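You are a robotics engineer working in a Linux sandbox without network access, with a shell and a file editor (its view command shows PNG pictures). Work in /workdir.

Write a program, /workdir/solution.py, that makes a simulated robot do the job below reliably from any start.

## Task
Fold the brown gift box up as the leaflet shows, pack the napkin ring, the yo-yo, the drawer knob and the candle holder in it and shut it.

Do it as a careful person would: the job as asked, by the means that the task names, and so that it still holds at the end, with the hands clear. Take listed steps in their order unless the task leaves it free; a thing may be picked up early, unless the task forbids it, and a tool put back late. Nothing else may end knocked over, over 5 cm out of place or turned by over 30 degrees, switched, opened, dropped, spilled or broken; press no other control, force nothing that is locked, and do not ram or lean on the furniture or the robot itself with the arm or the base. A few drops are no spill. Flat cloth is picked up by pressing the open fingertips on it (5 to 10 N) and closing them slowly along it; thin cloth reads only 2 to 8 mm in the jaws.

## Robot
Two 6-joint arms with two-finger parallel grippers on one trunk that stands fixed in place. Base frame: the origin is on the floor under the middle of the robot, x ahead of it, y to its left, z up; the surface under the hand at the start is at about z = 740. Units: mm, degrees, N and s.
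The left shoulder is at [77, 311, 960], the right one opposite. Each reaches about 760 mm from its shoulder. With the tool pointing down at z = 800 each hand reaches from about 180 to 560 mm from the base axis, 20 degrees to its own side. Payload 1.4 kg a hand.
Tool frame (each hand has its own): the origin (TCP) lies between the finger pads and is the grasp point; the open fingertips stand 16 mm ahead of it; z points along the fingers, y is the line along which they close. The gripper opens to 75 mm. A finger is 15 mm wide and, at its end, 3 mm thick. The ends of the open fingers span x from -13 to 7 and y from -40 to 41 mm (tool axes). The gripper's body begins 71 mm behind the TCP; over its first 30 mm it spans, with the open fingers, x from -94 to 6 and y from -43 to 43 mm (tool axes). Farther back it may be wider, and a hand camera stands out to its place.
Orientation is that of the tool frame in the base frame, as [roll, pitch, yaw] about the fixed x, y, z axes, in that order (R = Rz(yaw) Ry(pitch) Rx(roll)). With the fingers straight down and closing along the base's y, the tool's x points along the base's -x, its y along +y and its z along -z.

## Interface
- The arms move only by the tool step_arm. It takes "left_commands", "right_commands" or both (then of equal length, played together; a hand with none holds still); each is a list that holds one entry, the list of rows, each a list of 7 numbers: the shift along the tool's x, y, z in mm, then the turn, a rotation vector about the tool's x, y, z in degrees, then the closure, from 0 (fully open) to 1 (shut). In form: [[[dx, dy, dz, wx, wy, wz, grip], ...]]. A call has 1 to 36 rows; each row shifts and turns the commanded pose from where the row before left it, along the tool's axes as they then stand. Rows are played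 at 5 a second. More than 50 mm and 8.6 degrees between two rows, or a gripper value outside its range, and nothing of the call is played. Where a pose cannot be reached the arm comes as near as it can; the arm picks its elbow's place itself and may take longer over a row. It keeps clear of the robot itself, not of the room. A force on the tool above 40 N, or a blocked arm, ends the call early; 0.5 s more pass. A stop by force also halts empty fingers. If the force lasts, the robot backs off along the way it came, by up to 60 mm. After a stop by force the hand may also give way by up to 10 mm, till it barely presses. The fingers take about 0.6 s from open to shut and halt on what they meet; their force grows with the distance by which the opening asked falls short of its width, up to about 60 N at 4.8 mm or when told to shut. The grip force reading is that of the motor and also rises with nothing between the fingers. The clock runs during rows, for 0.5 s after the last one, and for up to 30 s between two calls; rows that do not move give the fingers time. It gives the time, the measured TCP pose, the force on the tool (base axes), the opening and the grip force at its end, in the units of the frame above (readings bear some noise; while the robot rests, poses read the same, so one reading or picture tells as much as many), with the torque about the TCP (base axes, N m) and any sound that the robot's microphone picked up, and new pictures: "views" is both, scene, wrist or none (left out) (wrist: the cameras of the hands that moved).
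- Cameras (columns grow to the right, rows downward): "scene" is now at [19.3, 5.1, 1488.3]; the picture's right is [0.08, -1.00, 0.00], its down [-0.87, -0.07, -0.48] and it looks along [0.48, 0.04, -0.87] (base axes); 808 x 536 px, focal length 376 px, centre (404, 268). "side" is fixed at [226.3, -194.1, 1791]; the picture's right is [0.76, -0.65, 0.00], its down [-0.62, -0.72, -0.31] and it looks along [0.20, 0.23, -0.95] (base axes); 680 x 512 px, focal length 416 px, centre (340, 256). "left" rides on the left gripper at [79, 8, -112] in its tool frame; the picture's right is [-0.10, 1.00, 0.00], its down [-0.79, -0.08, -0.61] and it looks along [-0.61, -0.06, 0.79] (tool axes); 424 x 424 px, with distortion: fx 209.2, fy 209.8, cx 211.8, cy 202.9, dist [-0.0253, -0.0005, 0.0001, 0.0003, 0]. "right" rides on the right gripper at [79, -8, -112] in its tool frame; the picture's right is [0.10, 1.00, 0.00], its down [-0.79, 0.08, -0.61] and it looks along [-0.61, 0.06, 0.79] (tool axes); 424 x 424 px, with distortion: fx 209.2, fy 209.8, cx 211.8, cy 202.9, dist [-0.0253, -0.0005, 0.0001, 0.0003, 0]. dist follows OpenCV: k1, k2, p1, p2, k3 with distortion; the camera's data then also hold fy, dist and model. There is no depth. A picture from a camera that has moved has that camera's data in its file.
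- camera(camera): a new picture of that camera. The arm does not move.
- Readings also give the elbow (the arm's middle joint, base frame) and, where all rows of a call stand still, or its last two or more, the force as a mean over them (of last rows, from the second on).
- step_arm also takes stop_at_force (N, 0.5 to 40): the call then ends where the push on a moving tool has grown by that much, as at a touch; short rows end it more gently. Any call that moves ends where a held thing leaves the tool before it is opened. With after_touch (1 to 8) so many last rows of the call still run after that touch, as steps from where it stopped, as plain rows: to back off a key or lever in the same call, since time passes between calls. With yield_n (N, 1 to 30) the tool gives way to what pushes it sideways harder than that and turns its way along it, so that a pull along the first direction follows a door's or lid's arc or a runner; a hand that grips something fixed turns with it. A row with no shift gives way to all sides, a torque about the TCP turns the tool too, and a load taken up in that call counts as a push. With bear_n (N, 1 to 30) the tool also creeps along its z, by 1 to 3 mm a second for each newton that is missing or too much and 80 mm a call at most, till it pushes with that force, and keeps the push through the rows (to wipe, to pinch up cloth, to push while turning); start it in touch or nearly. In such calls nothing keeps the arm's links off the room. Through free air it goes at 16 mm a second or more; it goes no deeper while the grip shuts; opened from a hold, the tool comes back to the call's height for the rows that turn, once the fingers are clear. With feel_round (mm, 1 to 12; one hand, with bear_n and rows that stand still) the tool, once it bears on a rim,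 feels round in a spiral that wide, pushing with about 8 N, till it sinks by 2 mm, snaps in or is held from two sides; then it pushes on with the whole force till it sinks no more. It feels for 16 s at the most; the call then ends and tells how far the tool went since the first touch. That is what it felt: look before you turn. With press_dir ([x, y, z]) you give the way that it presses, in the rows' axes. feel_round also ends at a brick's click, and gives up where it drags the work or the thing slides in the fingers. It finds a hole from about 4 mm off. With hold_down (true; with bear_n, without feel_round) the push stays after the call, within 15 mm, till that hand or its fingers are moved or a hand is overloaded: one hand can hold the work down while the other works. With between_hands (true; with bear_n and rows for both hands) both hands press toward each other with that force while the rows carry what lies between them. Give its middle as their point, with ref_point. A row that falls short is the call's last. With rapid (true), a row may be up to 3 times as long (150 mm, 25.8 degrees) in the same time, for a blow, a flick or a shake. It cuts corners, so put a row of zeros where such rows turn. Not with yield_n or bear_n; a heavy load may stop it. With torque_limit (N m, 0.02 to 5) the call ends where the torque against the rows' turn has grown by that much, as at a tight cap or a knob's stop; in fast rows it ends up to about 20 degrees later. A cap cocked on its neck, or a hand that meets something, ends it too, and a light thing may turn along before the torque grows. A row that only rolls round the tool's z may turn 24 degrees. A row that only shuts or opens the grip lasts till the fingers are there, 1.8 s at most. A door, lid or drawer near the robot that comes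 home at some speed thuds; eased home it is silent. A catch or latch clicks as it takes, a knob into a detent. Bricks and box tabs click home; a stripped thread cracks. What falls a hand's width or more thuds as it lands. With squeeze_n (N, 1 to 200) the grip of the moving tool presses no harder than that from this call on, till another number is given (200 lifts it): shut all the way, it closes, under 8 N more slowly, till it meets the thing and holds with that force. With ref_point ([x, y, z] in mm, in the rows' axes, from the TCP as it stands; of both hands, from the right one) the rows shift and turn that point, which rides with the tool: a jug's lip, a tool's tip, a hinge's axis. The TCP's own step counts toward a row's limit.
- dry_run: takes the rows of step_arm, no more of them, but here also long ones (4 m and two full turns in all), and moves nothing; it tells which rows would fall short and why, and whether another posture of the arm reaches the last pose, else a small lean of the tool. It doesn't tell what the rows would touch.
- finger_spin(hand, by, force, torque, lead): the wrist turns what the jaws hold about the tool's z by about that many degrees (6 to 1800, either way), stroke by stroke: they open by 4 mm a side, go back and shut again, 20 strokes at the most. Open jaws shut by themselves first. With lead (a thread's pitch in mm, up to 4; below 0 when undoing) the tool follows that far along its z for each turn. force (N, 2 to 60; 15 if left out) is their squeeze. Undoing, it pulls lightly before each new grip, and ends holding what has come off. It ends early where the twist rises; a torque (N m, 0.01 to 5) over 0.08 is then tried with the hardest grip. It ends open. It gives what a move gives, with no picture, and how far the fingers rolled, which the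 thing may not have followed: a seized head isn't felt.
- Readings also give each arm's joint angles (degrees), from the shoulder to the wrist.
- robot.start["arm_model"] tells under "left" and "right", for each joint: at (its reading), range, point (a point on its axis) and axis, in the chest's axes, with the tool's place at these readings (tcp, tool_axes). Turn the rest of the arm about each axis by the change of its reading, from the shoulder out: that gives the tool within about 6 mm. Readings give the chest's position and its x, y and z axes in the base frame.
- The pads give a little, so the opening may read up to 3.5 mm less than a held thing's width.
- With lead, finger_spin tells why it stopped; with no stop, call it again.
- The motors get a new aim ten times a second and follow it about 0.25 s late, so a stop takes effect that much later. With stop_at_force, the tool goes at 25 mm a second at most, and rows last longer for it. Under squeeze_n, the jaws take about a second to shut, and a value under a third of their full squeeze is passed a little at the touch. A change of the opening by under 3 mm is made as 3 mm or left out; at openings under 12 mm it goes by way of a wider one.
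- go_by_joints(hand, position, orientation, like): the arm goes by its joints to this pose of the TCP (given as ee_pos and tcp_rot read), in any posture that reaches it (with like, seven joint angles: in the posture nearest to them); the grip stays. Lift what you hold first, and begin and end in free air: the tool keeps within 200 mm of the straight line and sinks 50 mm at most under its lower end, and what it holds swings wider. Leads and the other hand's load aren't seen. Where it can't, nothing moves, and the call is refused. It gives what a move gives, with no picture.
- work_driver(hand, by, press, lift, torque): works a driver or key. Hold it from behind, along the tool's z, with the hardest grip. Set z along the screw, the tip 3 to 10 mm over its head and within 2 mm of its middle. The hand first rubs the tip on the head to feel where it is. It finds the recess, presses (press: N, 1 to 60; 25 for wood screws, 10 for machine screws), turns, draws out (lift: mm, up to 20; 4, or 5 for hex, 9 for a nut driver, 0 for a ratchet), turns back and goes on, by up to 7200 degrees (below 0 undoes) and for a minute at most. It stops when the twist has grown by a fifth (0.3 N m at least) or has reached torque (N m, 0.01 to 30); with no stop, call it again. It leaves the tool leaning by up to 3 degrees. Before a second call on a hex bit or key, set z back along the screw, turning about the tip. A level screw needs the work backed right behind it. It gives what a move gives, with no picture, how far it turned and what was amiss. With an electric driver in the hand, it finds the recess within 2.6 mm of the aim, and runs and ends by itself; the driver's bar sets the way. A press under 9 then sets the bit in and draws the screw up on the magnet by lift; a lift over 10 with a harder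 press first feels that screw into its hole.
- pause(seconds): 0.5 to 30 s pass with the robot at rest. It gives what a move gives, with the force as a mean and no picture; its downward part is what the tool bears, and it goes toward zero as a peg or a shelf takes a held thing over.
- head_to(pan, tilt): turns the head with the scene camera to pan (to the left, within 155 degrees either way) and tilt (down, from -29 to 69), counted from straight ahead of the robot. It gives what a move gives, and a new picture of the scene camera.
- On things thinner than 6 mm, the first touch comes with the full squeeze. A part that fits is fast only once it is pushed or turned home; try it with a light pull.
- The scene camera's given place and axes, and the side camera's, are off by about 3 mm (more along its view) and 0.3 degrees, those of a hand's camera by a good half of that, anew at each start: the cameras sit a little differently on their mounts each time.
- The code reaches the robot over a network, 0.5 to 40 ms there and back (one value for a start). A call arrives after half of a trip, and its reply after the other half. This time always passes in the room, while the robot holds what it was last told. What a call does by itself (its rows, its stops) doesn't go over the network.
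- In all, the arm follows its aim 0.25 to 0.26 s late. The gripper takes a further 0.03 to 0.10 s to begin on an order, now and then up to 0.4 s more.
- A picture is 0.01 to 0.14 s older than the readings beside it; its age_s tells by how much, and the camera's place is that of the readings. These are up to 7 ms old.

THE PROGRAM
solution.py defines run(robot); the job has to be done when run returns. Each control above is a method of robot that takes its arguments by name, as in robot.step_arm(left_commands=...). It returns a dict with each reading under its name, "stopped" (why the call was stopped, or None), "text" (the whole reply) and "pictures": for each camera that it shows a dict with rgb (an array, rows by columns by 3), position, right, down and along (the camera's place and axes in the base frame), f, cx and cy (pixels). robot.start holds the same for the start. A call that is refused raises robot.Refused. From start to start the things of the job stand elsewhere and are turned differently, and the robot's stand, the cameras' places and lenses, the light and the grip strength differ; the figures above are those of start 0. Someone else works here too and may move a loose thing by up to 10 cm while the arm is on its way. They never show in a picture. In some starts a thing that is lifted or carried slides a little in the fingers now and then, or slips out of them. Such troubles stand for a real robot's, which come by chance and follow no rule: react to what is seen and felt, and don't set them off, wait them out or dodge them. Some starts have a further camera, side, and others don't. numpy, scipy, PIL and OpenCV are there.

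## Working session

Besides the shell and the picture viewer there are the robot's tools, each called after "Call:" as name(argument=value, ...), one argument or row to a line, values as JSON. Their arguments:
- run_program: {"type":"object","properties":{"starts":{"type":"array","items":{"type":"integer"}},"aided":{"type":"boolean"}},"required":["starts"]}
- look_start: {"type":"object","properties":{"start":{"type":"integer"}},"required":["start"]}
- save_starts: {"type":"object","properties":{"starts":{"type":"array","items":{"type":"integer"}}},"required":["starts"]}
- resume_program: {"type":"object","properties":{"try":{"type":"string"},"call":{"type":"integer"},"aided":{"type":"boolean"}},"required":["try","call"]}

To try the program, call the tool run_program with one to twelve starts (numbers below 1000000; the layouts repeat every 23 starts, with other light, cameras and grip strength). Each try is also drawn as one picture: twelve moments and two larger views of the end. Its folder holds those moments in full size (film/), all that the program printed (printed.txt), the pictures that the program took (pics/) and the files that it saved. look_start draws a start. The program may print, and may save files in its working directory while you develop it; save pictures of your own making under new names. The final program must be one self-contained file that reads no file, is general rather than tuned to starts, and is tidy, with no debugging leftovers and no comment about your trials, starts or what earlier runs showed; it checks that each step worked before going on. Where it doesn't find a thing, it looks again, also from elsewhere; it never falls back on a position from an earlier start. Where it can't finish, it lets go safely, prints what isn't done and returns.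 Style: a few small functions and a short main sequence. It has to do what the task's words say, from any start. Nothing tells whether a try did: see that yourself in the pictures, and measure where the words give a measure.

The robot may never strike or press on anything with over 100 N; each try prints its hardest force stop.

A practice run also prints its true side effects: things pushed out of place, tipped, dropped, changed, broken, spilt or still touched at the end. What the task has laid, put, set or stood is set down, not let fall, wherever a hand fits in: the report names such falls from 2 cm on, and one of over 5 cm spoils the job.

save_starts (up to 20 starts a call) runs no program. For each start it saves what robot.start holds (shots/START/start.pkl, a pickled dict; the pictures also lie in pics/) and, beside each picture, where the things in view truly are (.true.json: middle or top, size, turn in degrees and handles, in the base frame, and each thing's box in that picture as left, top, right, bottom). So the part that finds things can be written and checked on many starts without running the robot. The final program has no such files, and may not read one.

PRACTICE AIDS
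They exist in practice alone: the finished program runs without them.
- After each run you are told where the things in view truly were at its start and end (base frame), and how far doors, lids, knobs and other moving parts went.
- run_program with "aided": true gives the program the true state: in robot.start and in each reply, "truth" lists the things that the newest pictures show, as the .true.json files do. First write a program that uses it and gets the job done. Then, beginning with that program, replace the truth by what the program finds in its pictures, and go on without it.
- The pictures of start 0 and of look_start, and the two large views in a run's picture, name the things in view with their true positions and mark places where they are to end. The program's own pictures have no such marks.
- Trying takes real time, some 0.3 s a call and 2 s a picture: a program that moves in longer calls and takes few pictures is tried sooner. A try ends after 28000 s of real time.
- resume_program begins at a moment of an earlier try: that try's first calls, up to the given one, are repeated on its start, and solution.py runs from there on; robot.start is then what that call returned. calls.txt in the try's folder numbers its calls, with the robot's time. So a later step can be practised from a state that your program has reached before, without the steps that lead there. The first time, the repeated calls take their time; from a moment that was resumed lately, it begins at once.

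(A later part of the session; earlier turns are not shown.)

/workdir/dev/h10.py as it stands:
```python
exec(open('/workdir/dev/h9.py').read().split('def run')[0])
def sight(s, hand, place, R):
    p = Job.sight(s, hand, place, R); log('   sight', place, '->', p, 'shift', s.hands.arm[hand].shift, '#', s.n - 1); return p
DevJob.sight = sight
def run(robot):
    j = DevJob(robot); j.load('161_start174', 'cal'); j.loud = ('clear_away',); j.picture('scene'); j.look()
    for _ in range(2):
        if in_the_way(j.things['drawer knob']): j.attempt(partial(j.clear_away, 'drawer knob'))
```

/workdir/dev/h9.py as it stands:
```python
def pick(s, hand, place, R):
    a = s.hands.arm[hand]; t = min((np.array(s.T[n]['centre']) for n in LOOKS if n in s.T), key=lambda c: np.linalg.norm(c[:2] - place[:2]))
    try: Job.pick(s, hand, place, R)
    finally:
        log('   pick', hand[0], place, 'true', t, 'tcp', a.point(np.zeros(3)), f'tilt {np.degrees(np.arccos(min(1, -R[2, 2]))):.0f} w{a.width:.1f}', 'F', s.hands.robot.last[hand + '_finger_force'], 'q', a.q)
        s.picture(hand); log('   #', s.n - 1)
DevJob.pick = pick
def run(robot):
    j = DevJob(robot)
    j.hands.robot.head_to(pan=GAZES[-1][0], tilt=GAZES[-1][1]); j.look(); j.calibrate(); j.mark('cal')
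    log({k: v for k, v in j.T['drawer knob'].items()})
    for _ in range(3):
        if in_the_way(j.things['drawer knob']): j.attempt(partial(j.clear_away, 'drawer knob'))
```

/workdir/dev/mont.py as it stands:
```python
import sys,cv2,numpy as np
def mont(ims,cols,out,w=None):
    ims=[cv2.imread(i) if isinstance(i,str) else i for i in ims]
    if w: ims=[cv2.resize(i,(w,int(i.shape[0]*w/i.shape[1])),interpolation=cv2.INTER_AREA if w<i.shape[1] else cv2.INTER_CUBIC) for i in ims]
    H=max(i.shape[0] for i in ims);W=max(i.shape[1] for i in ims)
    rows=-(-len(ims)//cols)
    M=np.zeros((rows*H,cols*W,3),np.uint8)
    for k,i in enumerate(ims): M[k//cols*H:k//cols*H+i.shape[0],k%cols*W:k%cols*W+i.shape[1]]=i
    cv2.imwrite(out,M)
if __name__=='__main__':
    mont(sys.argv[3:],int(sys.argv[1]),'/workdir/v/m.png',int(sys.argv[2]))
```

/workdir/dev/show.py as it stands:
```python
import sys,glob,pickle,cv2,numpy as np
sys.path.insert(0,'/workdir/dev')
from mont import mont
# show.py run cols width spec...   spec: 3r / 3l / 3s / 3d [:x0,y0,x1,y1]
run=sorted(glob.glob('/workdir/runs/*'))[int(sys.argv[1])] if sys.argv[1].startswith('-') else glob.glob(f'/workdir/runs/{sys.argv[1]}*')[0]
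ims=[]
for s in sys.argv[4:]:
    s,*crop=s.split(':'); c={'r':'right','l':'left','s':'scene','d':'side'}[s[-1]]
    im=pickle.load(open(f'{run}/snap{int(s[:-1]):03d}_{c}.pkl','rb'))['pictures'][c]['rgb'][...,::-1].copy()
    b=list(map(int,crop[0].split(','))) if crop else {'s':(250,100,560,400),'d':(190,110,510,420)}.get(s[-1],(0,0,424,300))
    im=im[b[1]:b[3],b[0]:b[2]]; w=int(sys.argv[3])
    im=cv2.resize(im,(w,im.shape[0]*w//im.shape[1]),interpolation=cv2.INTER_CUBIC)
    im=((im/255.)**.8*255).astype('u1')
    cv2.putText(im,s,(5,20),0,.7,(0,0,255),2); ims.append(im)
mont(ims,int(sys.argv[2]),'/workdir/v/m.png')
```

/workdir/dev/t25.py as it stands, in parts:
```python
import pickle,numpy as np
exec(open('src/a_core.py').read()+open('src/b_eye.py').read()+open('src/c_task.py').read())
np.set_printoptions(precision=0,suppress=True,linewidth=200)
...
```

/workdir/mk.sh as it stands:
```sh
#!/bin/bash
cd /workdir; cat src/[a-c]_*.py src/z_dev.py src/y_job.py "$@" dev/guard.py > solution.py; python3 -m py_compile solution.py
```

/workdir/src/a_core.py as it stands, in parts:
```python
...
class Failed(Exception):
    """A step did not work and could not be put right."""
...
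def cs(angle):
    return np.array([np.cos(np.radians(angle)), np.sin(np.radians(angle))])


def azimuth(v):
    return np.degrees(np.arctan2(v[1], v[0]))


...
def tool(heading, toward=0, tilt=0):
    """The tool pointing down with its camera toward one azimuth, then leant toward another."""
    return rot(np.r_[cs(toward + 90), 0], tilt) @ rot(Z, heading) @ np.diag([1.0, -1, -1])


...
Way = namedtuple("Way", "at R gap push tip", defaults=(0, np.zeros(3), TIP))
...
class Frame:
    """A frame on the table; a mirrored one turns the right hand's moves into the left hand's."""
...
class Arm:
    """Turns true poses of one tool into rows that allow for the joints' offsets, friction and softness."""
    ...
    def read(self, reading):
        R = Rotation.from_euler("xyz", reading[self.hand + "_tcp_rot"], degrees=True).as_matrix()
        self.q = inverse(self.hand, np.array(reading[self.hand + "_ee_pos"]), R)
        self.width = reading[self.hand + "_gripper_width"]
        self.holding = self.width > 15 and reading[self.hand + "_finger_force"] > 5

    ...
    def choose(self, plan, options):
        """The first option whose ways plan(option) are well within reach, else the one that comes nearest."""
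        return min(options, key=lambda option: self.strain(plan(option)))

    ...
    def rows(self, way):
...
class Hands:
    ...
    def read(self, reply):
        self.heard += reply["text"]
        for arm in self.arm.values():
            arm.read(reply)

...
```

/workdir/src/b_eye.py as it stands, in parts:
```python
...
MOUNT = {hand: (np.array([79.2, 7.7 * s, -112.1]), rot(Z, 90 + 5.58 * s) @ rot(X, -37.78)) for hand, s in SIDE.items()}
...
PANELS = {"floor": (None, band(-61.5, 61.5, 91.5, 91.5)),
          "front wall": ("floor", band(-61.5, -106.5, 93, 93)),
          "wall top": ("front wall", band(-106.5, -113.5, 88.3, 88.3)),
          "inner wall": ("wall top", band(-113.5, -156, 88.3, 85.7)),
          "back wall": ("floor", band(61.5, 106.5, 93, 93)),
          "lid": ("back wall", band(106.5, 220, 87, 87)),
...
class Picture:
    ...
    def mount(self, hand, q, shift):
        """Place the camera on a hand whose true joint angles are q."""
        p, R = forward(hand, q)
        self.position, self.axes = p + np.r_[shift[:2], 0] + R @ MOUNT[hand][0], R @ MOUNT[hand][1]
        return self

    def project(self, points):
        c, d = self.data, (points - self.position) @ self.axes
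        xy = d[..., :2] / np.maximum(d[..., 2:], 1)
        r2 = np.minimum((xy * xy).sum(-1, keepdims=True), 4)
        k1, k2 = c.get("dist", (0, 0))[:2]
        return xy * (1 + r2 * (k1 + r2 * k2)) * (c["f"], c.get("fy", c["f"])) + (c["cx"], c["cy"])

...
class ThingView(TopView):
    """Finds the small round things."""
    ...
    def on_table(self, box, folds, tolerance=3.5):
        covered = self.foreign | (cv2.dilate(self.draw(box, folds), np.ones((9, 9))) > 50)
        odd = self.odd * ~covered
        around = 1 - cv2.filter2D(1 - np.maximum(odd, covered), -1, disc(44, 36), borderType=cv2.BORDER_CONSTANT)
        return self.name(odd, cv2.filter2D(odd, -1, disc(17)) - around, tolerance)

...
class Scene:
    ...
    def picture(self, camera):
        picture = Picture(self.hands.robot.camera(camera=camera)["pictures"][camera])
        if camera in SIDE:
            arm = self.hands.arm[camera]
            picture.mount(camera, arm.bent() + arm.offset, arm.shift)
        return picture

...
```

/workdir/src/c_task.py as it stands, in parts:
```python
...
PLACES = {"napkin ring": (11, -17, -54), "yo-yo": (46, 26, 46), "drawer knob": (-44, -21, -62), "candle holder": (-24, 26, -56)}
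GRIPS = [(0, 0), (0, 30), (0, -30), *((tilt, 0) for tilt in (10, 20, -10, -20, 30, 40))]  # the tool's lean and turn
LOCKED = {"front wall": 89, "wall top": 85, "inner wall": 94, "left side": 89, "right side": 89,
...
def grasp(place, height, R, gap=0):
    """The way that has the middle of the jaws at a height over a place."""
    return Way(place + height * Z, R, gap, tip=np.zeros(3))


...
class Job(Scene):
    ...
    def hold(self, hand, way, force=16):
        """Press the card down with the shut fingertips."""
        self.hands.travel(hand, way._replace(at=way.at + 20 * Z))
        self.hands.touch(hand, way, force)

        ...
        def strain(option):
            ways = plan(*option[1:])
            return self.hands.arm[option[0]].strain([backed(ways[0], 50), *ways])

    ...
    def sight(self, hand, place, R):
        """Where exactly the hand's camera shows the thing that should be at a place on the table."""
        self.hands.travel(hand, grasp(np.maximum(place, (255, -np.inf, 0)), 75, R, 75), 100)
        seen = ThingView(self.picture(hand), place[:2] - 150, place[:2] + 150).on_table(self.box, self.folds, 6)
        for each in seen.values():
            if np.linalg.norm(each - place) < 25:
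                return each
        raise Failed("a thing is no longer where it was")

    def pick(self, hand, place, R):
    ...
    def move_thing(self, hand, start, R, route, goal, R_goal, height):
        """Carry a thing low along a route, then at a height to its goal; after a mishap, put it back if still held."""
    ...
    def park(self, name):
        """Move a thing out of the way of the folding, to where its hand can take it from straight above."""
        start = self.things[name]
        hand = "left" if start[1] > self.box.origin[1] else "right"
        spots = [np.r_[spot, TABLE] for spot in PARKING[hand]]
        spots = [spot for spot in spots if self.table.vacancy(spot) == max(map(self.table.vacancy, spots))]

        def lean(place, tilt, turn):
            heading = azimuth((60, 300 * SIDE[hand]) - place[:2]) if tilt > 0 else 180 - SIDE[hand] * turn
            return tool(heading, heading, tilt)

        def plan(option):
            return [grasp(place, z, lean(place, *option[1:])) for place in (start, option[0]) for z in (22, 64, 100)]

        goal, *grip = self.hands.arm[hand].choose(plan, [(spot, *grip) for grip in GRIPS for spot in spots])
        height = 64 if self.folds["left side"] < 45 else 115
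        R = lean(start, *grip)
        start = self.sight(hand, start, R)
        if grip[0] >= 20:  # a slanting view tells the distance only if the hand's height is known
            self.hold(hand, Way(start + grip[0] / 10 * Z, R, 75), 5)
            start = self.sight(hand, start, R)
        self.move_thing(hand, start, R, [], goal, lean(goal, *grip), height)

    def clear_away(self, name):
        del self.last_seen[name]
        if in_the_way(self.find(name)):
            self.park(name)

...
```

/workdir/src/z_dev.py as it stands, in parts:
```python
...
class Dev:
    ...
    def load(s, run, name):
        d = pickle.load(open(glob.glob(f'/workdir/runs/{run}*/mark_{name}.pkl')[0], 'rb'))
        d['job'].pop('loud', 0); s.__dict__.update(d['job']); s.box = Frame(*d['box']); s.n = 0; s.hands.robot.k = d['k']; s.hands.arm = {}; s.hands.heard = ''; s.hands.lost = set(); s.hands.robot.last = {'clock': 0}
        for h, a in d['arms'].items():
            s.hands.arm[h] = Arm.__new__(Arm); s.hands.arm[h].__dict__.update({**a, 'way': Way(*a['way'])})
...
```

```bash
cd /workdir && python3 dev/show.py 162 3 420 2r:0,0,424,340 3r:0,0,424,340 4r:0,0,424,340; sed -n '/^class Picture/,/^class TopView/p' src/b_eye.py; sed -n '/^def refine/,/^[a-zA-Z#]/p' src/b_eye.py
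```

```text
class Picture:
    def __init__(self, data):
        self.data, self.position = data, np.array(data["position"], float)
        self.axes = Rotation.from_matrix(np.c_[data["right"], data["down"], data["along"]]).as_matrix()
        rgb = cv2.GaussianBlur(data["rgb"].astype("f4"), (0, 0), 0.7) + 4
        self.tan = np.log(rgb[..., 1] / rgb[..., 2]) + 0.25 * np.log(rgb[..., 1])
        self.colour = np.log(rgb) @ np.array([[1, 0, 0], [-1, 1, 1], [0, -1, 0]], "f4")  # red, yellow, light
        self.dark = cv2.dilate((rgb.max(2) < 70).astype("u1"), np.ones((5, 5)))

    def mount(self, hand, q, shift):
        """Place the camera on a hand whose true joint angles are q."""
        p, R = forward(hand, q)
        self.position, self.axes = p + np.r_[shift[:2], 0] + R @ MOUNT[hand][0], R @ MOUNT[hand][1]
        return self

    def project(self, points):
        c, d = self.data, (points - self.position) @ self.axes
        xy = d[..., :2] / np.maximum(d[..., 2:], 1)
        r2 = np.minimum((xy * xy).sum(-1, keepdims=True), 4)
        k1, k2 = c.get("dist", (0, 0))[:2]
        return xy * (1 + r2 * (k1 + r2 * k2)) * (c["f"], c.get("fy", c["f"])) + (c["cx"], c["cy"])

    def outline(self, box, reach):
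        """Points of the flat blank's rim, the pixels where the rim is seen near them, and its normals there."""
        points, normals = border(OUTLINE)
        points, normals = points @ box.R.T + box.origin, normals @ box.R.T
        points[:, 2] += 3 * (((self.position - points) * normals).sum(1) < 0)
        uv = self.project(points)
        n = (self.project(points + np.cross(normals, Z)) - uv)[:, ::-1] * (-1, 1)
        n *= (np.sign(((self.project(points + normals) - uv) * n).sum(1)) / np.linalg.norm(n, axis=1))[:, None]
        offsets = np.arange(-reach - 1, reach + 1.01, 0.25)
        grid = (uv[:, None] + offsets[:, None] * n[:, None] - 0.5).astype("f4")
        profile = cv2.remap(self.tan, grid, None, cv2.INTER_LINEAR)
        fall = profile[:, :-8] - profile[:, 8:]
        fall[cv2.remap(self.dark, grid, None, cv2.INTER_NEAREST, borderValue=1)[:, 4:-4] > 0] = 0
        seen = fall.max(1) > 0.08
        return points[seen], (uv + offsets[4:-4][fall.argmax(1), None] * n)[seen], n[seen]

    def misfit(self, points, pixels, normals):
        return ((self.project(points) - pixels) * normals).sum(1)


def refine(arm, picture, box):
    """Refine the arm's joint offsets, and its shift against the head's view, by its hand's picture of the flat blank."""
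    def mounted(picture, q, errors):
        return picture.mount(arm.hand, q + errors[:6], errors[6:])

    q, tries, spread = arm.bent(), [], np.r_[np.full(6, 2), 5, 3]
    for guess in [(0,) * 4] if arm.views else [(0,) * 4, (0, 1, -2, 3), (0, -1, 2, -2)]:
        errors = np.r_[arm.offset, arm.shift[:2]] + np.pad(guess, (0, 4))
        for reach in (30, 20, 12, 8, 5, 3, 3):
            rim = mounted(picture, q, errors).outline(box, reach)
            fit = least_squares(lambda e: np.r_[mounted(picture, q, e).misfit(*rim), e / spread / 1.5], errors,
                                loss="cauchy", f_scale=max(0.5, reach / 5), max_nfev=10)
            errors = fit.x
        tries.append(((abs(fit.fun) < 0.7).sum(), errors, rim))
    matched, errors, rim = max(tries, key=lambda each: each[0])
    if matched > 60:
        arm.views.append((picture, q, rim))
        errors = least_squares(lambda e: np.concatenate([mounted(p, q, e).misfit(*rim) / 10 for p, q, rim in arm.views]
                                                        + [e / spread]), errors, loss="soft_l1", f_scale=2).x
        arm.offset, arm.shift[:2] = errors[:6], errors[6:]
        arm.way = Way(arm.point(), arm.pose()[1], arm.way.gap)


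class TopView:
def refine(arm, picture, box):
    """Refine the arm's joint offsets, and its shift against the head's view, by its hand's picture of the flat blank."""
    def mounted(picture, q, errors):
        return picture.mount(arm.hand, q + errors[:6], errors[6:])

    q, tries, spread = arm.bent(), [], np.r_[np.full(6, 2), 5, 3]
    for guess in [(0,) * 4] if arm.views else [(0,) * 4, (0, 1, -2, 3), (0, -1, 2, -2)]:
        errors = np.r_[arm.offset, arm.shift[:2]] + np.pad(guess, (0, 4))
        for reach in (30, 20, 12, 8, 5, 3, 3):
            rim = mounted(picture, q, errors).outline(box, reach)
            fit = least_squares(lambda e: np.r_[mounted(picture, q, e).misfit(*rim), e / spread / 1.5], errors,
                                loss="cauchy", f_scale=max(0.5, reach / 5), max_nfev=10)
            errors = fit.x
        tries.append(((abs(fit.fun) < 0.7).sum(), errors, rim))
    matched, errors, rim = max(tries, key=lambda each: each[0])
    if matched > 60:
        arm.views.append((picture, q, rim))
        errors = least_squares(lambda e: np.concatenate([mounted(p, q, e).misfit(*rim) / 10 for p, q, rim in arm.views]
                                                        + [e / spread]), errors, loss="soft_l1", f_scale=2).x
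        arm.offset, arm.shift[:2] = errors[:6], errors[6:]
        arm.way = Way(arm.point(), arm.pose()[1], arm.way.gap)


class TopView:
```

View /workdir/v/m.png

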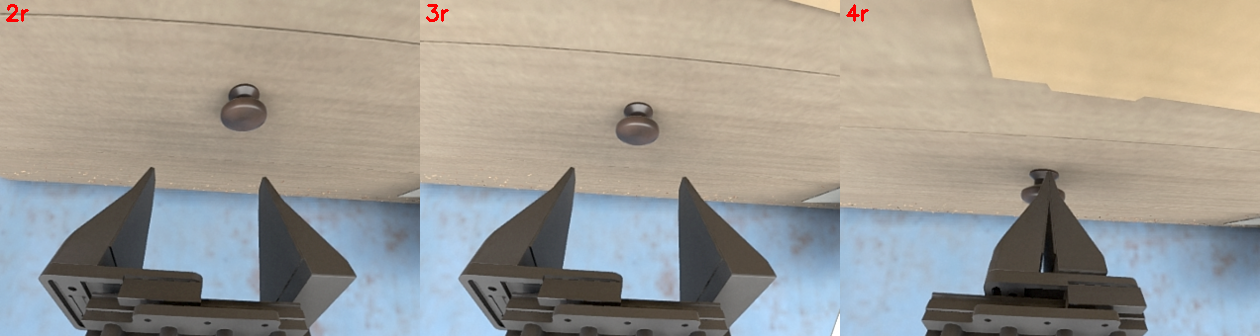

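```bash
cd /workdir && cat > dev/knob.py <<'EOF'
import pickle,glob,sys
exec(''.join(open(f).read() for f in sorted(glob.glob('/workdir/src/[a-c]_*.py'))))
np.set_printoptions(precision=1,suppress=True)
for n in (2,3,4,6,7):
    r=pickle.load(open(f'runs/162_start174/snap{n:03d}_right.pkl','rb')); d=r['pictures']['right']; pos,ax=r['mount']
    rgb=d['rgb'].astype(float); m=(rgb.mean(2)<105)&(rgb[...,0]>rgb[...,1]+4); m[155:]=0
    k,lab,st,c=cv2.connectedComponentsWithStats(cv2.morphologyEx(m.astype('u1'),cv2.MORPH_CLOSE,np.ones((5,5))))
    if k<2: continue
    i=1+st[1:,4].argmax(); rows=(lab==i).sum(1); w=rows.max(); y=np.flatnonzero(rows>=w-1).mean()+.5; x=st[i,0]+st[i,2]/2
    xy=np.array([(x-d['cx'])/d['f'],(y-d['cy'])/d['fy']]); r2=xy@xy; xy/=1+d['dist'][0]*r2
    z=35*d['f']/w*np.sqrt(1+xy[0]**2)*(1+d['dist'][0]*r2); ray=ax@np.r_[xy,1]
    P=Picture(d); P.position,P.axes=pos,ax; V=ThingView(P,np.array([520,-450]),np.array([800,-150])); s=V.on_table(Frame(427,-235,85),dict.fromkeys(list(PANELS)[1:],0),6)
    print(n,'w',w,'cam',pos,'by size',pos+z*ray,'on z=760',pos+ray*(760-pos[2])/ray[2],'blob',list(s.values()), 'given cam', np.array(d['position']), 'pitch model/given', np.degrees(np.arcsin(ax[2,2])).round(1), np.degrees(np.arcsin(d['along'][2])).round(1))
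EOF
python3 dev/knob.py; grep -n "MOUNT" src/b_eye.py | head -3; sed -n '/^class TopView/,/def draw/p' src/b_eye.py
```

```text
2 w 52 cam [ 534.6 -313.3  850.6] by size [ 657.9 -290.6  757.5] on z=760 [ 654.5 -291.2  760. ] blob [array([ 657.4, -289.9,  740. ])] given cam [ 529.8 -339.   856.2] pitch model/given -12.9 -12.8
3 w 45 cam [ 522.9 -295.3  842.3] by size [ 668.6 -285.5  752.6] on z=760 [ 656.5 -286.3  760. ] blob [array([ 654.5, -286.3,  740. ])] given cam [ 518.2 -322.   848.2] pitch model/given -12.9 -12.8
6 w 54 cam [ 543.3 -318.1  841.1] by size [ 663.5 -295.1  758.2] on z=760 [ 660.9 -295.6  760. ] blob [array([ 662.7, -294.2,  740. ])] given cam [ 538.5 -341.8  848.3] pitch model/given -13.4 -13.0
7 w 53 cam [ 530.  -296.3  842.7] by size [ 653.2 -290.   762.6] on z=760 [ 657.2 -289.8  760. ] blob [array([ 662.9, -290.2,  740. ])] given cam [ 525.  -323.3  848.3] pitch model/given -12.4 -12.3
12:MOUNT = {hand: (np.array([79.2, 7.7 * s, -112.1]), rot(Z, 90 + 5.58 * s) @ rot(X, -37.78)) for hand, s in SIDE.items()}
79:        self.position, self.axes = p + np.r_[shift[:2], 0] + R @ MOUNT[hand][0], R @ MOUNT[hand][1]
class TopView:
    """A picture redrawn as a map of a level plane, one pixel a millimetre, in colours relative to the table's."""

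    def __init__(self, picture, low, high, height):
        self.low, self.eye, self.height = np.array(low, float), picture.position, TABLE + height
        x, y = np.meshgrid(np.arange(low[0], high[0]), np.arange(low[1], high[1]))
        pixels = picture.project(np.dstack([x, y, np.full(x.shape, self.height)])).astype("f4") - 0.5
        colour = cv2.remap(picture.colour, pixels, None, cv2.INTER_LINEAR)
        sample = colour[::5, ::5][colour[::5, ::5, 2] > 3.9]
        counts, edges = np.histogram(sample[:, 0] + sample[:, 1], 40, (0.14, 0.54))
        usual = edges[np.convolve(counts, np.hanning(9), "same").argmax()]
        self.colour = colour - np.median(sample[abs(sample[:, 0] + sample[:, 1] - usual) < 0.06], 0)
        self.warm = self.colour[..., 0] + self.colour[..., 1]
        self.grey = np.maximum(ramp(-self.warm, 0.1, 0.2), colour[..., 2] < 1)

    def pixels(self, points):
        share = (self.eye[2] - self.height) / (self.eye[2] - points[..., 2:])
        return self.eye[:2] + (points - self.eye)[..., :2] * share - self.low

    def draw(self, box, folds):
```

```bash
cd /workdir && python3 - <<'EOF'
p='src/b_eye.py'; s=open(p).read()
s=s.replace("p + np.r_[shift[:2], 0] + R @ MOUNT[hand][0]","p + shift + R @ MOUNT[hand][0]")
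s=s.replace("return picture.mount(arm.hand, q + errors[:6], errors[6:])","return picture.mount(arm.hand, q + errors[:6], np.r_[errors[6:], 0])")
open(p,'w').write(s)
EOF
./mk.sh dev/h10.py; grep -h "   height" runs/12[0-9]_*/log.txt runs/14[0-9]_*/log.txt 2>/dev/null | awk '{print $3}' | sort -n | awk '{a[NR]=$1} END {print NR, a[1], a[int(NR*.1)+1], a[int(NR/2)+1], a[int(NR*.9)], a[NR]}'; python3 - <<'EOF'
import glob,pickle,numpy as np
v=[]
for f in glob.glob('/workdir/runs/1[12][0-9]_*/mark_fold_lid.pkl'):
    d=pickle.load(open(f,'rb')); v.append([d['arms'][h]['shift'][2] for h in ('left','right')])
v=np.array(v); print(len(v), v.mean(0).round(1), v.std(0).round(1), v.min(0).round(1), v.max(0).round(1))
EOF
```

```text
26 -3.7 -2.6 -1.0 0.9 1.7
22 [-4.5 -3. ] [1.7 2.7] [-7.8 -6.7] [-1.3  2.6]
```

Call:
resume_program(
  try="161_start174",
  call=24,
  aided=true,
)

```text
start 174: the program ran to its end; ended at 82 s after 34 calls; force stops 0; side effects: none; picture: runs/163_start174/film.png
truly, at the start (base frame, mm): brown gift box middle [426.0, -241.0, 741.0], turned 86.0 degrees; napkin ring middle [550.0, -31.0, 754.0], turned 88.0 degrees; brown gift box inside top [425.0, -241.0, 743.0], turned 86.0 degrees; yo-yo middle [536.0, 98.0, 754.0], turned 177.0 degrees; drawer knob middle [673.0, -316.0, 753.0], turned 163.0 degrees; candle holder middle [380.0, -447.0, 753.0], turned -84.0 degrees; brown gift box back wall middle [342.0, -235.0, 741.0], turned to -0.0 degrees (shut 90.0, open 0.0); brown gift box lid middle [264.0, -229.0, 741.0], turned to -0.0 degrees (shut 90.0, open 0.0); brown gift box left lid wing middle [253.0, -332.0, 741.0], turned to 0.0 degrees (shut 90.0, open 0.0); brown gift box left back ear middle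 [334.0, -348.0, 741.0], turned to 0.0 degrees (shut 90.0, open 0.0); brown gift box lid flap middle [189.0, -223.0, 741.0], turned to -0.0 degrees (shut 90.0, open 0.0); brown gift box right lid wing middle [269.0, -125.0, 741.0], turned to 0.0 degrees (shut 90.0, open 0.0); brown gift box right back ear middle [352.0, -121.0, 741.0], turned to 0.0 degrees (shut 90.0, open 0.0); brown gift box left side middle [418.0, -355.0, 741.0], turned to 0.0 degrees (shut 90.0, open 0.0); brown gift box right side middle [435.0, -127.0, 741.0], turned to 0.0 degrees (shut 90.0, open 0.0); brown gift box front wall middle [510.0, -247.0, 741.0], turned to -0.0 degrees (shut 90.0, open 0.0)
truly, at the end (base frame, mm): brown gift box middle [426.0, -241.0, 741.0], turned 86.0 degrees; napkin ring middle [550.0, -31.0, 754.0], turned 88.0 degrees; brown gift box inside top [425.0, -241.0, 743.0], turned 86.0 degrees; yo-yo middle [536.0, 98.0, 754.0], turned 177.0 degrees; drawer knob middle [511.0, -474.0, 753.0], turned 148.0 degrees; candle holder middle [380.0, -447.0, 753.0], turned -84.0 degrees; brown gift box left back ear middle [334.0, -348.0, 741.0], turned to 0.0 degrees (shut 90.0, open 0.0); brown gift box left lid wing middle [253.0, -332.0, 741.0], turned to 0.0 degrees (shut 90.0, open 0.0); brown gift box left side middle [418.0, -355.0, 741.0], turned to 0.0 degrees (shut 90.0, open 0.0); brown gift box back wall middle [342.0, -235.0, 741.0], turned to -0.0 degrees (shut 90.0, open 0.0); brown gift box lid middle [264.0, -229.0, 741.0], turned to -0.0 degrees (shut 90.0, open 0.0); brown gift box left front ear middle [504.0, -361.0, 741.0], turned to -0.0 degrees (shut 90.0, open 0.0); brown gift box lid flap middle [189.0, -223.0, 741.0], turned to -0.0 degrees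 (shut 90.0, open 0.0); brown gift box front wall middle [510.0, -247.0, 741.0], turned to -0.0 degrees (shut 90.0, open 0.0); brown gift box wall top middle [536.0, -249.0, 741.0], turned to -0.0 degrees (shut 90.0, open 0.0); brown gift box right lid wing middle [269.0, -125.0, 741.0], turned to 0.0 degrees (shut 90.0, open 0.0)
truly, parts that move: brown gift box back wall turns from 90 (shut) to 0 (open) degrees: -0 at the start, -0 to -0 on the way, -0 at the end; brown gift box lid turns from 90 (shut) to 0 (open) degrees: -0 at the start, -0 to -0 on the way, -0 at the end; brown gift box left lid wing turns from 90 (shut) to 0 (open) degrees: 0 at the start, 0 to 0 on the way, 0 at the end; brown gift box left back ear turns from 90 (shut) to 0 (open) degrees: 0 at the start, 0 to 0 on the way, 0 at the end; brown gift box lid flap turns from 90 (shut) to 0 (open) degrees: -0 at the start, -0 to -0 on the way, -0 at the end; brown gift box right lid wing turns from 90 (shut) to 0 (open) degrees: 0 at the start, 0 to 0 on the way, 0 at the end; brown gift box right back ear turns from 90 (shut) to 0 (open) degrees: 0 at the start, 0 to 0 on the way, 0 at the end; brown gift box left side turns from 90 (shut) to 0 (open) degrees: 0 at the start, 0 to 0 on the way, 0 at the end
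```

```bash
cd /workdir && cat $(ls -d runs/* | tail -1)/log.txt | cut -c1-250
```

```text
   #1 [ 427. -235.   85.] (0.1 -0.0 0.0) [DK NR Y CH]
0s c26 clear_away drawer knob
   hover error r [ 3.  3. -2.]
   sight [ 669. -310.  740.] -> [ 657. -290.  740.] shift [3. 7. 0.] # 2
   height r 6.3
   sight [ 657. -290.  740.] -> [ 665. -286.  740.] shift [3. 7. 6.] # 3
   hover error r [-3.  3. -3.]
63 r pick<pick [ -35. -239.   18.] e [-3.  3. -4.] F [ 0. -2.  0.] w33.7 
   pick r [ 665. -286.  740.] true [ 673. -316.  753.] tcp [ 662. -289.  758.] tilt 40 w33.7 F 27.5 q [-2. 62. 68. 11. 90.  2.]
   # 4
64 r move_thing<park [ -34. -246.   66.] e [-2. -4.  2.] F [-1.  0. -2.] w33.7 
   hover error r [-0.  4. -4.]
75 r put<move_thing [-202.  -98.   22.] e [0. 1. 1.] F [1. 4. 4.] w33.7 
76 r put<move_thing [-202.  -97.   19.] e [ 1.  3. -2.] F [-1.  2.  1.] w45.9 
   #5 [ 427. -235.   85.] (0.1 -0.0 0.0) [DK NR Y CH]
```

```bash
cd /workdir && python3 - <<'EOF'
p='src/c_task.py'; s=open(p).read()
a=s.index("        goal, *grip = self.hands.arm[hand].choose(plan"); b=s.index("    def clear_away")
s=s[:a]+'''        arm, height = self.hands.arm[hand], 64 if self.folds["left side"] < 45 else 115
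        goal, tilt, turn = arm.choose(plan, [(spot, *grip) for grip in GRIPS for spot in spots])
        R, usual_shift = lean(start, tilt, turn), arm.shift.copy()
        try:
            if tilt >= 20:  # a slanting view tells the distance only once the hand has felt its height there
                start = self.sight(hand, start, R)
                self.hold(hand, Way(start + tilt / 10 * Z, R, 75), 5)
            self.move_thing(hand, self.sight(hand, start, R), R, [], goal, lean(goal, tilt, turn), height)
        finally:
            arm.shift = usual_shift

'''+s[b:]
open(p,'w').write(s)
EOF
cat > dev/reach.py <<'EOF'
import pickle,glob,sys
exec(''.join(open(f).read() for f in sorted(glob.glob('/workdir/src/[a-c]_*.py'))))
st=pickle.load(open(glob.glob('shots/*/start.pkl')[0],'rb')); arm=Arm('right',st)
def lean(place, tilt):
    h=azimuth((60,-300)-place[:2]); return tool(h,h,tilt)
for x in (600,640,673,690,705,721,740,760):
    p=np.array([x,-320,740.]); print(x,[f"{t}:{arm.strain([grasp(p,z,lean(p,t)) for z in (22,64,100)]):.0f}" for t in (0,10,20,30,40,47,50)], 'park', [f"{t}:{arm.strain([grasp(np.array([510,-445,740.]),z,lean(np.array([510,-445,740.]),t)) for z in (22,64,100)]):.0f}" for t in (40,47)])
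EOF
python3 dev/reach.py
```

```text
600 ['0:21', '10:19', '20:0', '30:0', '40:0', '47:0', '50:0'] park ['40:0', '47:0']
640 ['0:21', '10:19', '20:19', '30:0', '40:0', '47:0', '50:0'] park ['40:0', '47:0']
673 ['0:21', '10:19', '20:19', '30:19', '40:0', '47:0', '50:0'] park ['40:0', '47:0']
690 ['0:20', '10:19', '20:19', '30:19', '40:0', '47:0', '50:0'] park ['40:0', '47:0']
705 ['0:20', '10:19', '20:19', '30:19', '40:6', '47:0', '50:0'] park ['40:0', '47:0']
721 ['0:20', '10:19', '20:19', '30:19', '40:19', '47:0', '50:0'] park ['40:0', '47:0']
740 ['0:20', '10:19', '20:19', '30:19', '40:19', '47:19', '50:0'] park ['40:0', '47:0']
760 ['0:20', '10:19', '20:19', '30:19', '40:19', '47:19', '50:19'] park ['40:0', '47:0']
```

```bash
cd /workdir && sed -i 's/for tilt in (10, 20, -10, -20, 30, 40))\]/for tilt in (10, 20, -10, -20, 30, 40, 47))]/' src/c_task.py && grep -n "^GRIPS" src/c_task.py && sed -e "s/'cal')/'c52'); GRIPS[:] = [(47, 0)]/" dev/h10.py > dev/h11.py && ./mk.sh dev/h11.py
```

```text
9:GRIPS = [(0, 0), (0, 30), (0, -30), *((tilt, 0) for tilt in (10, 20, -10, -20, 30, 40, 47))]  # the tool's lean and turn
```

Call:
resume_program(
  try="161_start174",
  call=52,
  aided=true,
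)

```text
start 174: the program ran to its end; ended at 110 s after 16 calls; force stops 0; side effects: none; picture: runs/164_start174/film.png
truly, at the start (base frame, mm): brown gift box middle [426.0, -241.0, 741.0], turned 86.0 degrees; napkin ring middle [550.0, -31.0, 754.0], turned 88.0 degrees; brown gift box inside top [425.0, -241.0, 743.0], turned 86.0 degrees; yo-yo middle [536.0, 98.0, 754.0], turned 177.0 degrees; drawer knob middle [673.0, -316.0, 753.0], turned 163.0 degrees; candle holder middle [380.0, -447.0, 753.0], turned -84.0 degrees; brown gift box back wall middle [342.0, -235.0, 741.0], turned to -0.0 degrees (shut 90.0, open 0.0); brown gift box lid middle [264.0, -229.0, 741.0], turned to -0.0 degrees (shut 90.0, open 0.0); brown gift box left lid wing middle [253.0, -332.0, 741.0], turned to 0.0 degrees (shut 90.0, open 0.0); brown gift box left back ear middle [334.0, -348.0, 741.0], turned to 0.0 degrees (shut 90.0, open 0.0); brown gift box lid flap middle [189.0, -223.0, 741.0], turned to -0.0 degrees (shut 90.0, open 0.0); brown gift box right lid wing middle [269.0, -125.0, 741.0], turned to 0.0 degrees (shut 90.0, open 0.0); brown gift box right back ear middle [352.0, -121.0, 741.0], turned to 0.0 degrees (shut 90.0, open 0.0); brown gift box left side middle [418.0, -355.0, 741.0], turned to 0.0 degrees (shut 90.0, open 0.0); brown gift box right side middle [435.0, -127.0, 741.0], turned to 0.0 degrees (shut 90.0, open 0.0); brown gift box front wall middle [510.0, -247.0, 741.0], turned to -0.0 degrees (shut 90.0, open 0.0)
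truly, at the end (base frame, mm): brown gift box middle [426.0, -241.0, 741.0], turned 86.0 degrees; napkin ring middle [550.0, -31.0, 754.0], turned 88.0 degrees; brown gift box inside top [425.0, -241.0, 743.0], turned 86.0 degrees; yo-yo middle [536.0, 98.0, 754.0], turned 177.0 degrees; drawer knob middle [695.0, -328.0, 753.0], turned -179.0 degrees; candle holder middle [380.0, -447.0, 753.0], turned -84.0 degrees; brown gift box left back ear middle [334.0, -348.0, 741.0], turned to 0.0 degrees (shut 90.0, open 0.0); brown gift box left lid wing middle [253.0, -332.0, 741.0], turned to 0.0 degrees (shut 90.0, open 0.0); brown gift box left side middle [418.0, -355.0, 741.0], turned to 0.0 degrees (shut 90.0, open 0.0); brown gift box back wall middle [342.0, -235.0, 741.0], turned to -0.0 degrees (shut 90.0, open 0.0); brown gift box lid middle [264.0, -229.0, 741.0], turned to -0.0 degrees (shut 90.0, open 0.0); brown gift box left front ear middle [504.0, -361.0, 741.0], turned to -0.0 degrees (shut 90.0, open 0.0); brown gift box lid flap middle [189.0, -223.0, 741.0], turned to -0.0 degrees (shut 90.0, open 0.0); brown gift box front wall middle [510.0, -247.0, 741.0], turned to -0.0 degrees (shut 90.0, open 0.0); brown gift box wall top middle [536.0, -249.0, 741.0], turned to -0.0 degrees (shut 90.0, open 0.0); brown gift box right lid wing middle [269.0, -125.0, 741.0], turned to 0.0 degrees (shut 90.0, open 0.0)
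truly, parts that move: brown gift box back wall turns from 90 (shut) to 0 (open) degrees: -0 at the start, -0 to -0 on the way, -0 at the end; brown gift box lid turns from 90 (shut) to 0 (open) degrees: -0 at the start, -0 to -0 on the way, -0 at the end; brown gift box left lid wing turns from 90 (shut) to 0 (open) degrees: 0 at the start, 0 to 0 on the way, 0 at the end; brown gift box left back ear turns from 90 (shut) to 0 (open) degrees: 0 at the start, 0 to 0 on the way, 0 at the end; brown gift box lid flap turns from 90 (shut) to 0 (open) degrees: -0 at the start, -0 to -0 on the way, -0 at the end; brown gift box right lid wing turns from 90 (shut) to 0 (open) degrees: 0 at the start, 0 to 0 on the way, 0 at the end; brown gift box right back ear turns from 90 (shut) to 0 (open) degrees: 0 at the start, 0 to 0 on the way, 0 at the end; brown gift box left side turns from 90 (shut) to 0 (open) degrees: 0 at the start, 0 to 0 on the way, 0 at the end
Trouble: a thing is no longer where it was
Trouble: a thing is no longer where it was
```

```bash
cd /workdir && cat $(ls -d runs/* | tail -1)/log.txt | cut -c1-250
```

```text
   #1 [ 427. -235.   85.] (0.2 -0.1 -0.0) [DK NR Y CH]
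0s c54 clear_away drawer knob
   TROUBLE a thing is no longer where it was
94 r let_go<recover [ -65. -231.  102.] e [ 1.  2. -7.] F [-0. -5. -0.] w69.9 
   #3 [ 427. -235.   86.] (0.1 0.1 0.1) [DK NR Y CH]
97s c61 clear_away drawer knob
   TROUBLE a thing is no longer where it was
107 r let_go<recover [ -64. -231.  102.] e [ 2.  2. -7.] F [ 1. -5. -1.] w69.9 
   #5 [ 427. -235.   85.] (0.1 0.0 -0.0) [DK NR Y CH]
```

```bash
cd /workdir && python3 - <<'EOF'
p='src/c_task.py'; s=open(p).read()
old='''        for each in seen.values():
            if np.linalg.norm(each - place) < 25:
                return each
        raise Failed("a thing is no longer where it was")
'''
new='''        nearest = min(seen.values(), key=lambda each: np.linalg.norm(each - place), default=np.inf)
        if np.linalg.norm(nearest - place) > 40:
            raise Failed("a thing is no longer where it was")
        return nearest
'''
assert old in s
open(p,'w').write(s.replace(old,new))
EOF
./mk.sh dev/h11.py
```

```text
(no output)
```

Call:
resume_program(
  try="161_start174",
  call=52,
  aided=true,
)

```text
start 174: the program ran to its end; ended at 166 s after 56 calls; force stops 0; side effects: none; picture: runs/165_start174/film.png
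truly, at the start (base frame, mm): brown gift box middle [426.0, -241.0, 741.0], turned 86.0 degrees; napkin ring middle [550.0, -31.0, 754.0], turned 88.0 degrees; brown gift box inside top [425.0, -241.0, 743.0], turned 86.0 degrees; yo-yo middle [536.0, 98.0, 754.0], turned 177.0 degrees; drawer knob middle [673.0, -316.0, 753.0], turned 163.0 degrees; candle holder middle [380.0, -447.0, 753.0], turned -84.0 degrees; brown gift box back wall middle [342.0, -235.0, 741.0], turned to -0.0 degrees (shut 90.0, open 0.0); brown gift box lid middle [264.0, -229.0, 741.0], turned to -0.0 degrees (shut 90.0, open 0.0); brown gift box left lid wing middle [253.0, -332.0, 741.0], turned to 0.0 degrees (shut 90.0, open 0.0); brown gift box left back ear middle [334.0, -348.0, 741.0], turned to 0.0 degrees (shut 90.0, open 0.0); brown gift box lid flap middle [189.0, -223.0, 741.0], turned to -0.0 degrees (shut 90.0, open 0.0); brown gift box right lid wing middle [269.0, -125.0, 741.0], turned to 0.0 degrees (shut 90.0, open 0.0); brown gift box right back ear middle [352.0, -121.0, 741.0], turned to 0.0 degrees (shut 90.0, open 0.0); brown gift box left side middle [418.0, -355.0, 741.0], turned to 0.0 degrees (shut 90.0, open 0.0); brown gift box right side middle [435.0, -127.0, 741.0], turned to 0.0 degrees (shut 90.0, open 0.0); brown gift box front wall middle [510.0, -247.0, 741.0], turned to -0.0 degrees (shut 90.0, open 0.0)
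truly, at the end (base frame, mm): brown gift box middle [426.0, -241.0, 741.0], turned 86.0 degrees; napkin ring middle [550.0, -31.0, 754.0], turned 88.0 degrees; brown gift box inside top [425.0, -241.0, 743.0], turned 86.0 degrees; yo-yo middle [536.0, 98.0, 754.0], turned 177.0 degrees; drawer knob middle [520.0, -479.0, 753.0], turned 139.0 degrees; candle holder middle [380.0, -447.0, 753.0], turned -84.0 degrees; brown gift box left back ear middle [334.0, -348.0, 741.0], turned to 0.0 degrees (shut 90.0, open 0.0); brown gift box left lid wing middle [253.0, -332.0, 741.0], turned to 0.0 degrees (shut 90.0, open 0.0); brown gift box left side middle [418.0, -355.0, 741.0], turned to 0.0 degrees (shut 90.0, open 0.0); brown gift box back wall middle [342.0, -235.0, 741.0], turned to -0.0 degrees (shut 90.0, open 0.0); brown gift box lid middle [264.0, -229.0, 741.0], turned to -0.0 degrees (shut 90.0, open 0.0); brown gift box left front ear middle [504.0, -361.0, 741.0], turned to -0.0 degrees (shut 90.0, open 0.0); brown gift box lid flap middle [189.0, -223.0, 741.0], turned to -0.0 degrees (shut 90.0, open 0.0); brown gift box front wall middle [510.0, -247.0, 741.0], turned to -0.0 degrees (shut 90.0, open 0.0); brown gift box wall top middle [536.0, -249.0, 741.0], turned to -0.0 degrees (shut 90.0, open 0.0); brown gift box right lid wing middle [269.0, -125.0, 741.0], turned to 0.0 degrees (shut 90.0, open 0.0)
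truly, parts that move: brown gift box back wall turns from 90 (shut) to 0 (open) degrees: -0 at the start, -0 to -0 on the way, -0 at the end; brown gift box lid turns from 90 (shut) to 0 (open) degrees: -0 at the start, -0 to -0 on the way, -0 at the end; brown gift box left lid wing turns from 90 (shut) to 0 (open) degrees: 0 at the start, 0 to 0 on the way, 0 at the end; brown gift box left back ear turns from 90 (shut) to 0 (open) degrees: 0 at the start, 0 to 0 on the way, 0 at the end; brown gift box lid flap turns from 90 (shut) to 0 (open) degrees: -0 at the start, -0 to -0 on the way, -0 at the end; brown gift box right lid wing turns from 90 (shut) to 0 (open) degrees: 0 at the start, 0 to 0 on the way, 0 at the end; brown gift box right back ear turns from 90 (shut) to 0 (open) degrees: 0 at the start, 0 to 0 on the way, 0 at the end; brown gift box left side turns from 90 (shut) to 0 (open) degrees: 0 at the start, 0 to 0 on the way, 0 at the end
Trouble: the jaws missed a thing
```

```bash
cd /workdir && cat $(ls -d runs/* | tail -1)/log.txt | cut -c1-250
```

```text
   #1 [ 427. -235.   85.] (0.1 -0.1 -0.0) [DK NR Y CH]
0s c54 clear_away drawer knob
   sight [ 691. -321.  740.] -> [ 674. -301.  740.] shift [3. 7. 0.] # 2
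   height r 6.1
   sight [ 674. -301.  740.] -> [ 683. -295.  740.] shift [3. 7. 6.] # 3
111 r pick<pick [ -37. -260.   23.] e [ 2. -0.  1.] F [1. 0. 1.] w0.0 
   pick r [ 683. -295.  740.] true [ 695. -328.  753.] tcp [ 683. -293.  763.] tilt 47 w0.0 F 7.8 q [-2. 63. 70. -0. 90.  3.]
   # 4
   TROUBLE the jaws missed a thing
115 r let_go<recover [ -41. -220.   50.] e [ 1.  3. -6.] F [-2. -4. -1.] w15.2 
   #5 [ 427. -235.   85.] (0.0 -0.1 0.0) [DK NR Y CH]
120s c76 clear_away drawer knob
   sight [ 709. -321.  740.] -> [ 692. -300.  740.] shift [3. 7. 0.] # 6
   height r 6.5
   sight [ 692. -300.  740.] -> [ 697. -295.  740.] shift [3. 7. 6.] # 7
147 r pick<pick [ -37. -273.   19.] e [ 1.  2. -3.] F [-2. -1.  0.] w31.4 
   pick r [ 697. -295.  740.] true [ 712. -327.  753.] tcp [ 696. -294.  759.] tilt 47 w31.4 F 27.9 q [-2. 66. 63.  4. 90.  2.]
   # 8
148 r move_thing<park [ -36. -278.   65.] e [ 2. -4.  1.] F [ 0. -0. -2.] w31.4 
   hover error r [ 0.  3. -5.]
159 r put<move_thing [-205. -102.   23.] e [-2. -2.  2.] F [1. 3. 6.] w31.4 
161 r put<move_thing [-204.  -99.   18.] e [-1. -0. -3.] F [0. 1. 2.] w43.3 
   #9 [ 427. -235.   86.] (0.0 0.1 0.1) [NR Y DK CH]
```

```bash
cd /workdir && python3 - <<'EOF'
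import pickle,cv2,numpy as np,sys,glob
sys.path.insert(0,'dev')
from mont import mont
exec(''.join(open(f).read() for f in sorted(glob.glob('/workdir/src/[a-c]_*.py'))))
ims=[]
for run,n,est in ((163,3,(665,-286)),(165,3,(683,-295)),(165,7,(697,-295)),(163,4,(665,-286)),(165,8,(697,-295))):
    r=pickle.load(open(f'runs/{run}_start174/snap{n:03d}_right.pkl','rb')); d=r['pictures']['right']; P=Picture(d); P.position,P.axes=r['mount']
    k=4; im=cv2.resize(d['rgb'][...,::-1],None,fx=k,fy=k,interpolation=cv2.INTER_CUBIC); im=((im/255.)**.7*255).astype('u1')
    for rad,z,col in ((17.5,20,(0,0,255)),(12,0,(0,255,0))):
        pts=np.array([np.r_[est+rad*cs(a),740+z] for a in range(0,360,10)]); uv=P.project(pts)*k
        cv2.polylines(im,[uv.astype('i4')],True,col,1)
    c=(P.project(np.array([np.r_[est,754]]))[0]*k).astype(int)
    im=im[c[1]-170:c[1]+190,c[0]-150:c[0]+150].copy(); cv2.putText(im,f'{run} #{n}',(3,16),0,.55,(0,0,255),2); ims.append(im)
mont(ims,5,'v/m.png')
EOF
```

```text
(no output)
```

View /workdir/v/m.png

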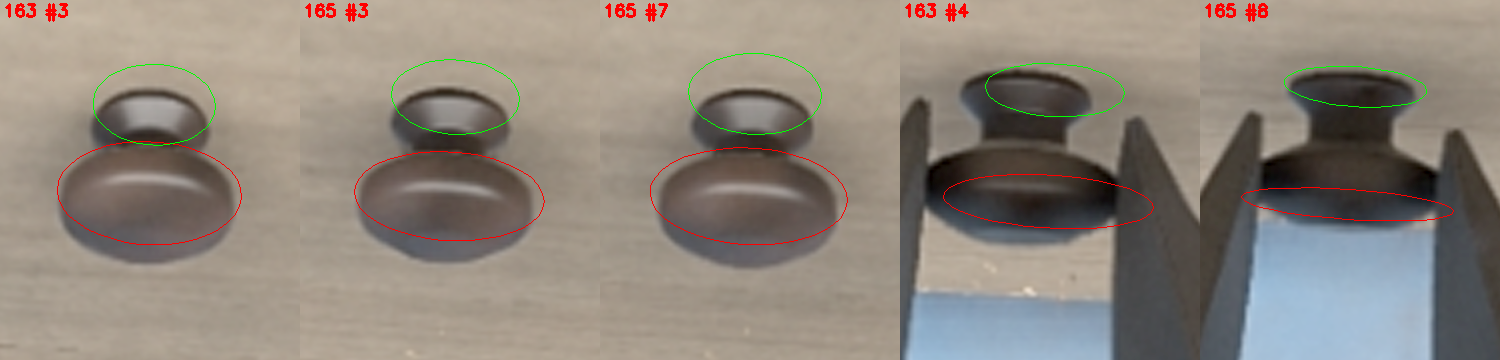

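```bash
cd /workdir && python3 - <<'EOF'
p='src/c_task.py'; s=open(p).read()
a=s.index("        R, usual_shift = lean("); b=s.index("        finally:\n            arm.shift")
s=s[:a]+'''        R, usual_shift = lean(start, tilt, turn), arm.shift.copy()
        start = self.sight(hand, start, R)
        try:
            if tilt >= 20:  # a slanting view needs the hand's true height, and even then shows a thing a little too near
                self.hold(hand, Way(start + tilt / 10 * Z, R, 75), 5)
                start = self.sight(hand, start, R) + R[:, 2] * (11, 11, 0)
            self.move_thing(hand, start, R, [], goal, lean(goal, tilt, turn), height)
'''+s[b:]
open(p,'w').write(s)
EOF
./mk.sh dev/h11.py
```

```text
(no output)
```

Call:
resume_program(
  try="161_start174",
  call=52,
  aided=true,
)

```text
start 174: the program ran to its end; ended at 127 s after 31 calls; force stops 0; side effects: none; picture: runs/166_start174/film.png
truly, at the start (base frame, mm): brown gift box middle [426.0, -241.0, 741.0], turned 86.0 degrees; napkin ring middle [550.0, -31.0, 754.0], turned 88.0 degrees; brown gift box inside top [425.0, -241.0, 743.0], turned 86.0 degrees; yo-yo middle [536.0, 98.0, 754.0], turned 177.0 degrees; drawer knob middle [673.0, -316.0, 753.0], turned 163.0 degrees; candle holder middle [380.0, -447.0, 753.0], turned -84.0 degrees; brown gift box back wall middle [342.0, -235.0, 741.0], turned to -0.0 degrees (shut 90.0, open 0.0); brown gift box lid middle [264.0, -229.0, 741.0], turned to -0.0 degrees (shut 90.0, open 0.0); brown gift box left lid wing middle [253.0, -332.0, 741.0], turned to 0.0 degrees (shut 90.0, open 0.0); brown gift box left back ear middle [334.0, -348.0, 741.0], turned to 0.0 degrees (shut 90.0, open 0.0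); brown gift box lid flap middle [189.0, -223.0, 741.0], turned to -0.0 degrees (shut 90.0, open 0.0); brown gift box right lid wing middle [269.0, -125.0, 741.0], turned to 0.0 degrees (shut 90.0, open 0.0); brown gift box right back ear middle [352.0, -121.0, 741.0], turned to 0.0 degrees (shut 90.0, open 0.0); brown gift box left side middle [418.0, -355.0, 741.0], turned to 0.0 degrees (shut 90.0, open 0.0); brown gift box right side middle [435.0, -127.0, 741.0], turned to 0.0 degrees (shut 90.0, open 0.0); brown gift box front wall middle [510.0, -247.0, 741.0], turned to -0.0 degrees (shut 90.0, open 0.0)
truly, at the end (base frame, mm): brown gift box middle [426.0, -241.0, 741.0], turned 86.0 degrees; napkin ring middle [550.0, -31.0, 754.0], turned 88.0 degrees; brown gift box inside top [425.0, -241.0, 743.0], turned 86.0 degrees; yo-yo middle [536.0, 98.0, 754.0], turned 177.0 degrees; drawer knob middle [508.0, -476.0, 753.0], turned 166.0 degrees; candle holder middle [380.0, -447.0, 753.0], turned -84.0 degrees; brown gift box left back ear middle [334.0, -348.0, 741.0], turned to 0.0 degrees (shut 90.0, open 0.0); brown gift box left lid wing middle [253.0, -332.0, 741.0], turned to 0.0 degrees (shut 90.0, open 0.0); brown gift box left side middle [418.0, -355.0, 741.0], turned to 0.0 degrees (shut 90.0, open 0.0); brown gift box back wall middle [342.0, -235.0, 741.0], turned to -0.0 degrees (shut 90.0, open 0.0); brown gift box lid middle [264.0, -229.0, 741.0], turned to -0.0 degrees (shut 90.0, open 0.0); brown gift box left front ear middle [504.0, -361.0, 741.0], turned to -0.0 degrees (shut 90.0, open 0.0); brown gift box lid flap middle [189.0, -223.0, 741.0], turned to -0.0 degrees (shut 90.0, open 0.0); brown gift box front wall middle [510.0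, -247.0, 741.0], turned to -0.0 degrees (shut 90.0, open 0.0); brown gift box wall top middle [536.0, -249.0, 741.0], turned to -0.0 degrees (shut 90.0, open 0.0); brown gift box right lid wing middle [269.0, -125.0, 741.0], turned to 0.0 degrees (shut 90.0, open 0.0)
truly, parts that move: brown gift box back wall turns from 90 (shut) to 0 (open) degrees: -0 at the start, -0 to -0 on the way, -0 at the end; brown gift box lid turns from 90 (shut) to 0 (open) degrees: -0 at the start, -0 to -0 on the way, -0 at the end; brown gift box left lid wing turns from 90 (shut) to 0 (open) degrees: 0 at the start, 0 to 0 on the way, 0 at the end; brown gift box left back ear turns from 90 (shut) to 0 (open) degrees: 0 at the start, 0 to 0 on the way, 0 at the end; brown gift box lid flap turns from 90 (shut) to 0 (open) degrees: -0 at the start, -0 to -0 on the way, -0 at the end; brown gift box right lid wing turns from 90 (shut) to 0 (open) degrees: 0 at the start, 0 to 0 on the way, 0 at the end; brown gift box right back ear turns from 90 (shut) to 0 (open) degrees: 0 at the start, 0 to 0 on the way, 0 at the end; brown gift box left side turns from 90 (shut) to 0 (open) degrees: 0 at the start, 0 to 0 on the way, 0 at the end
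```

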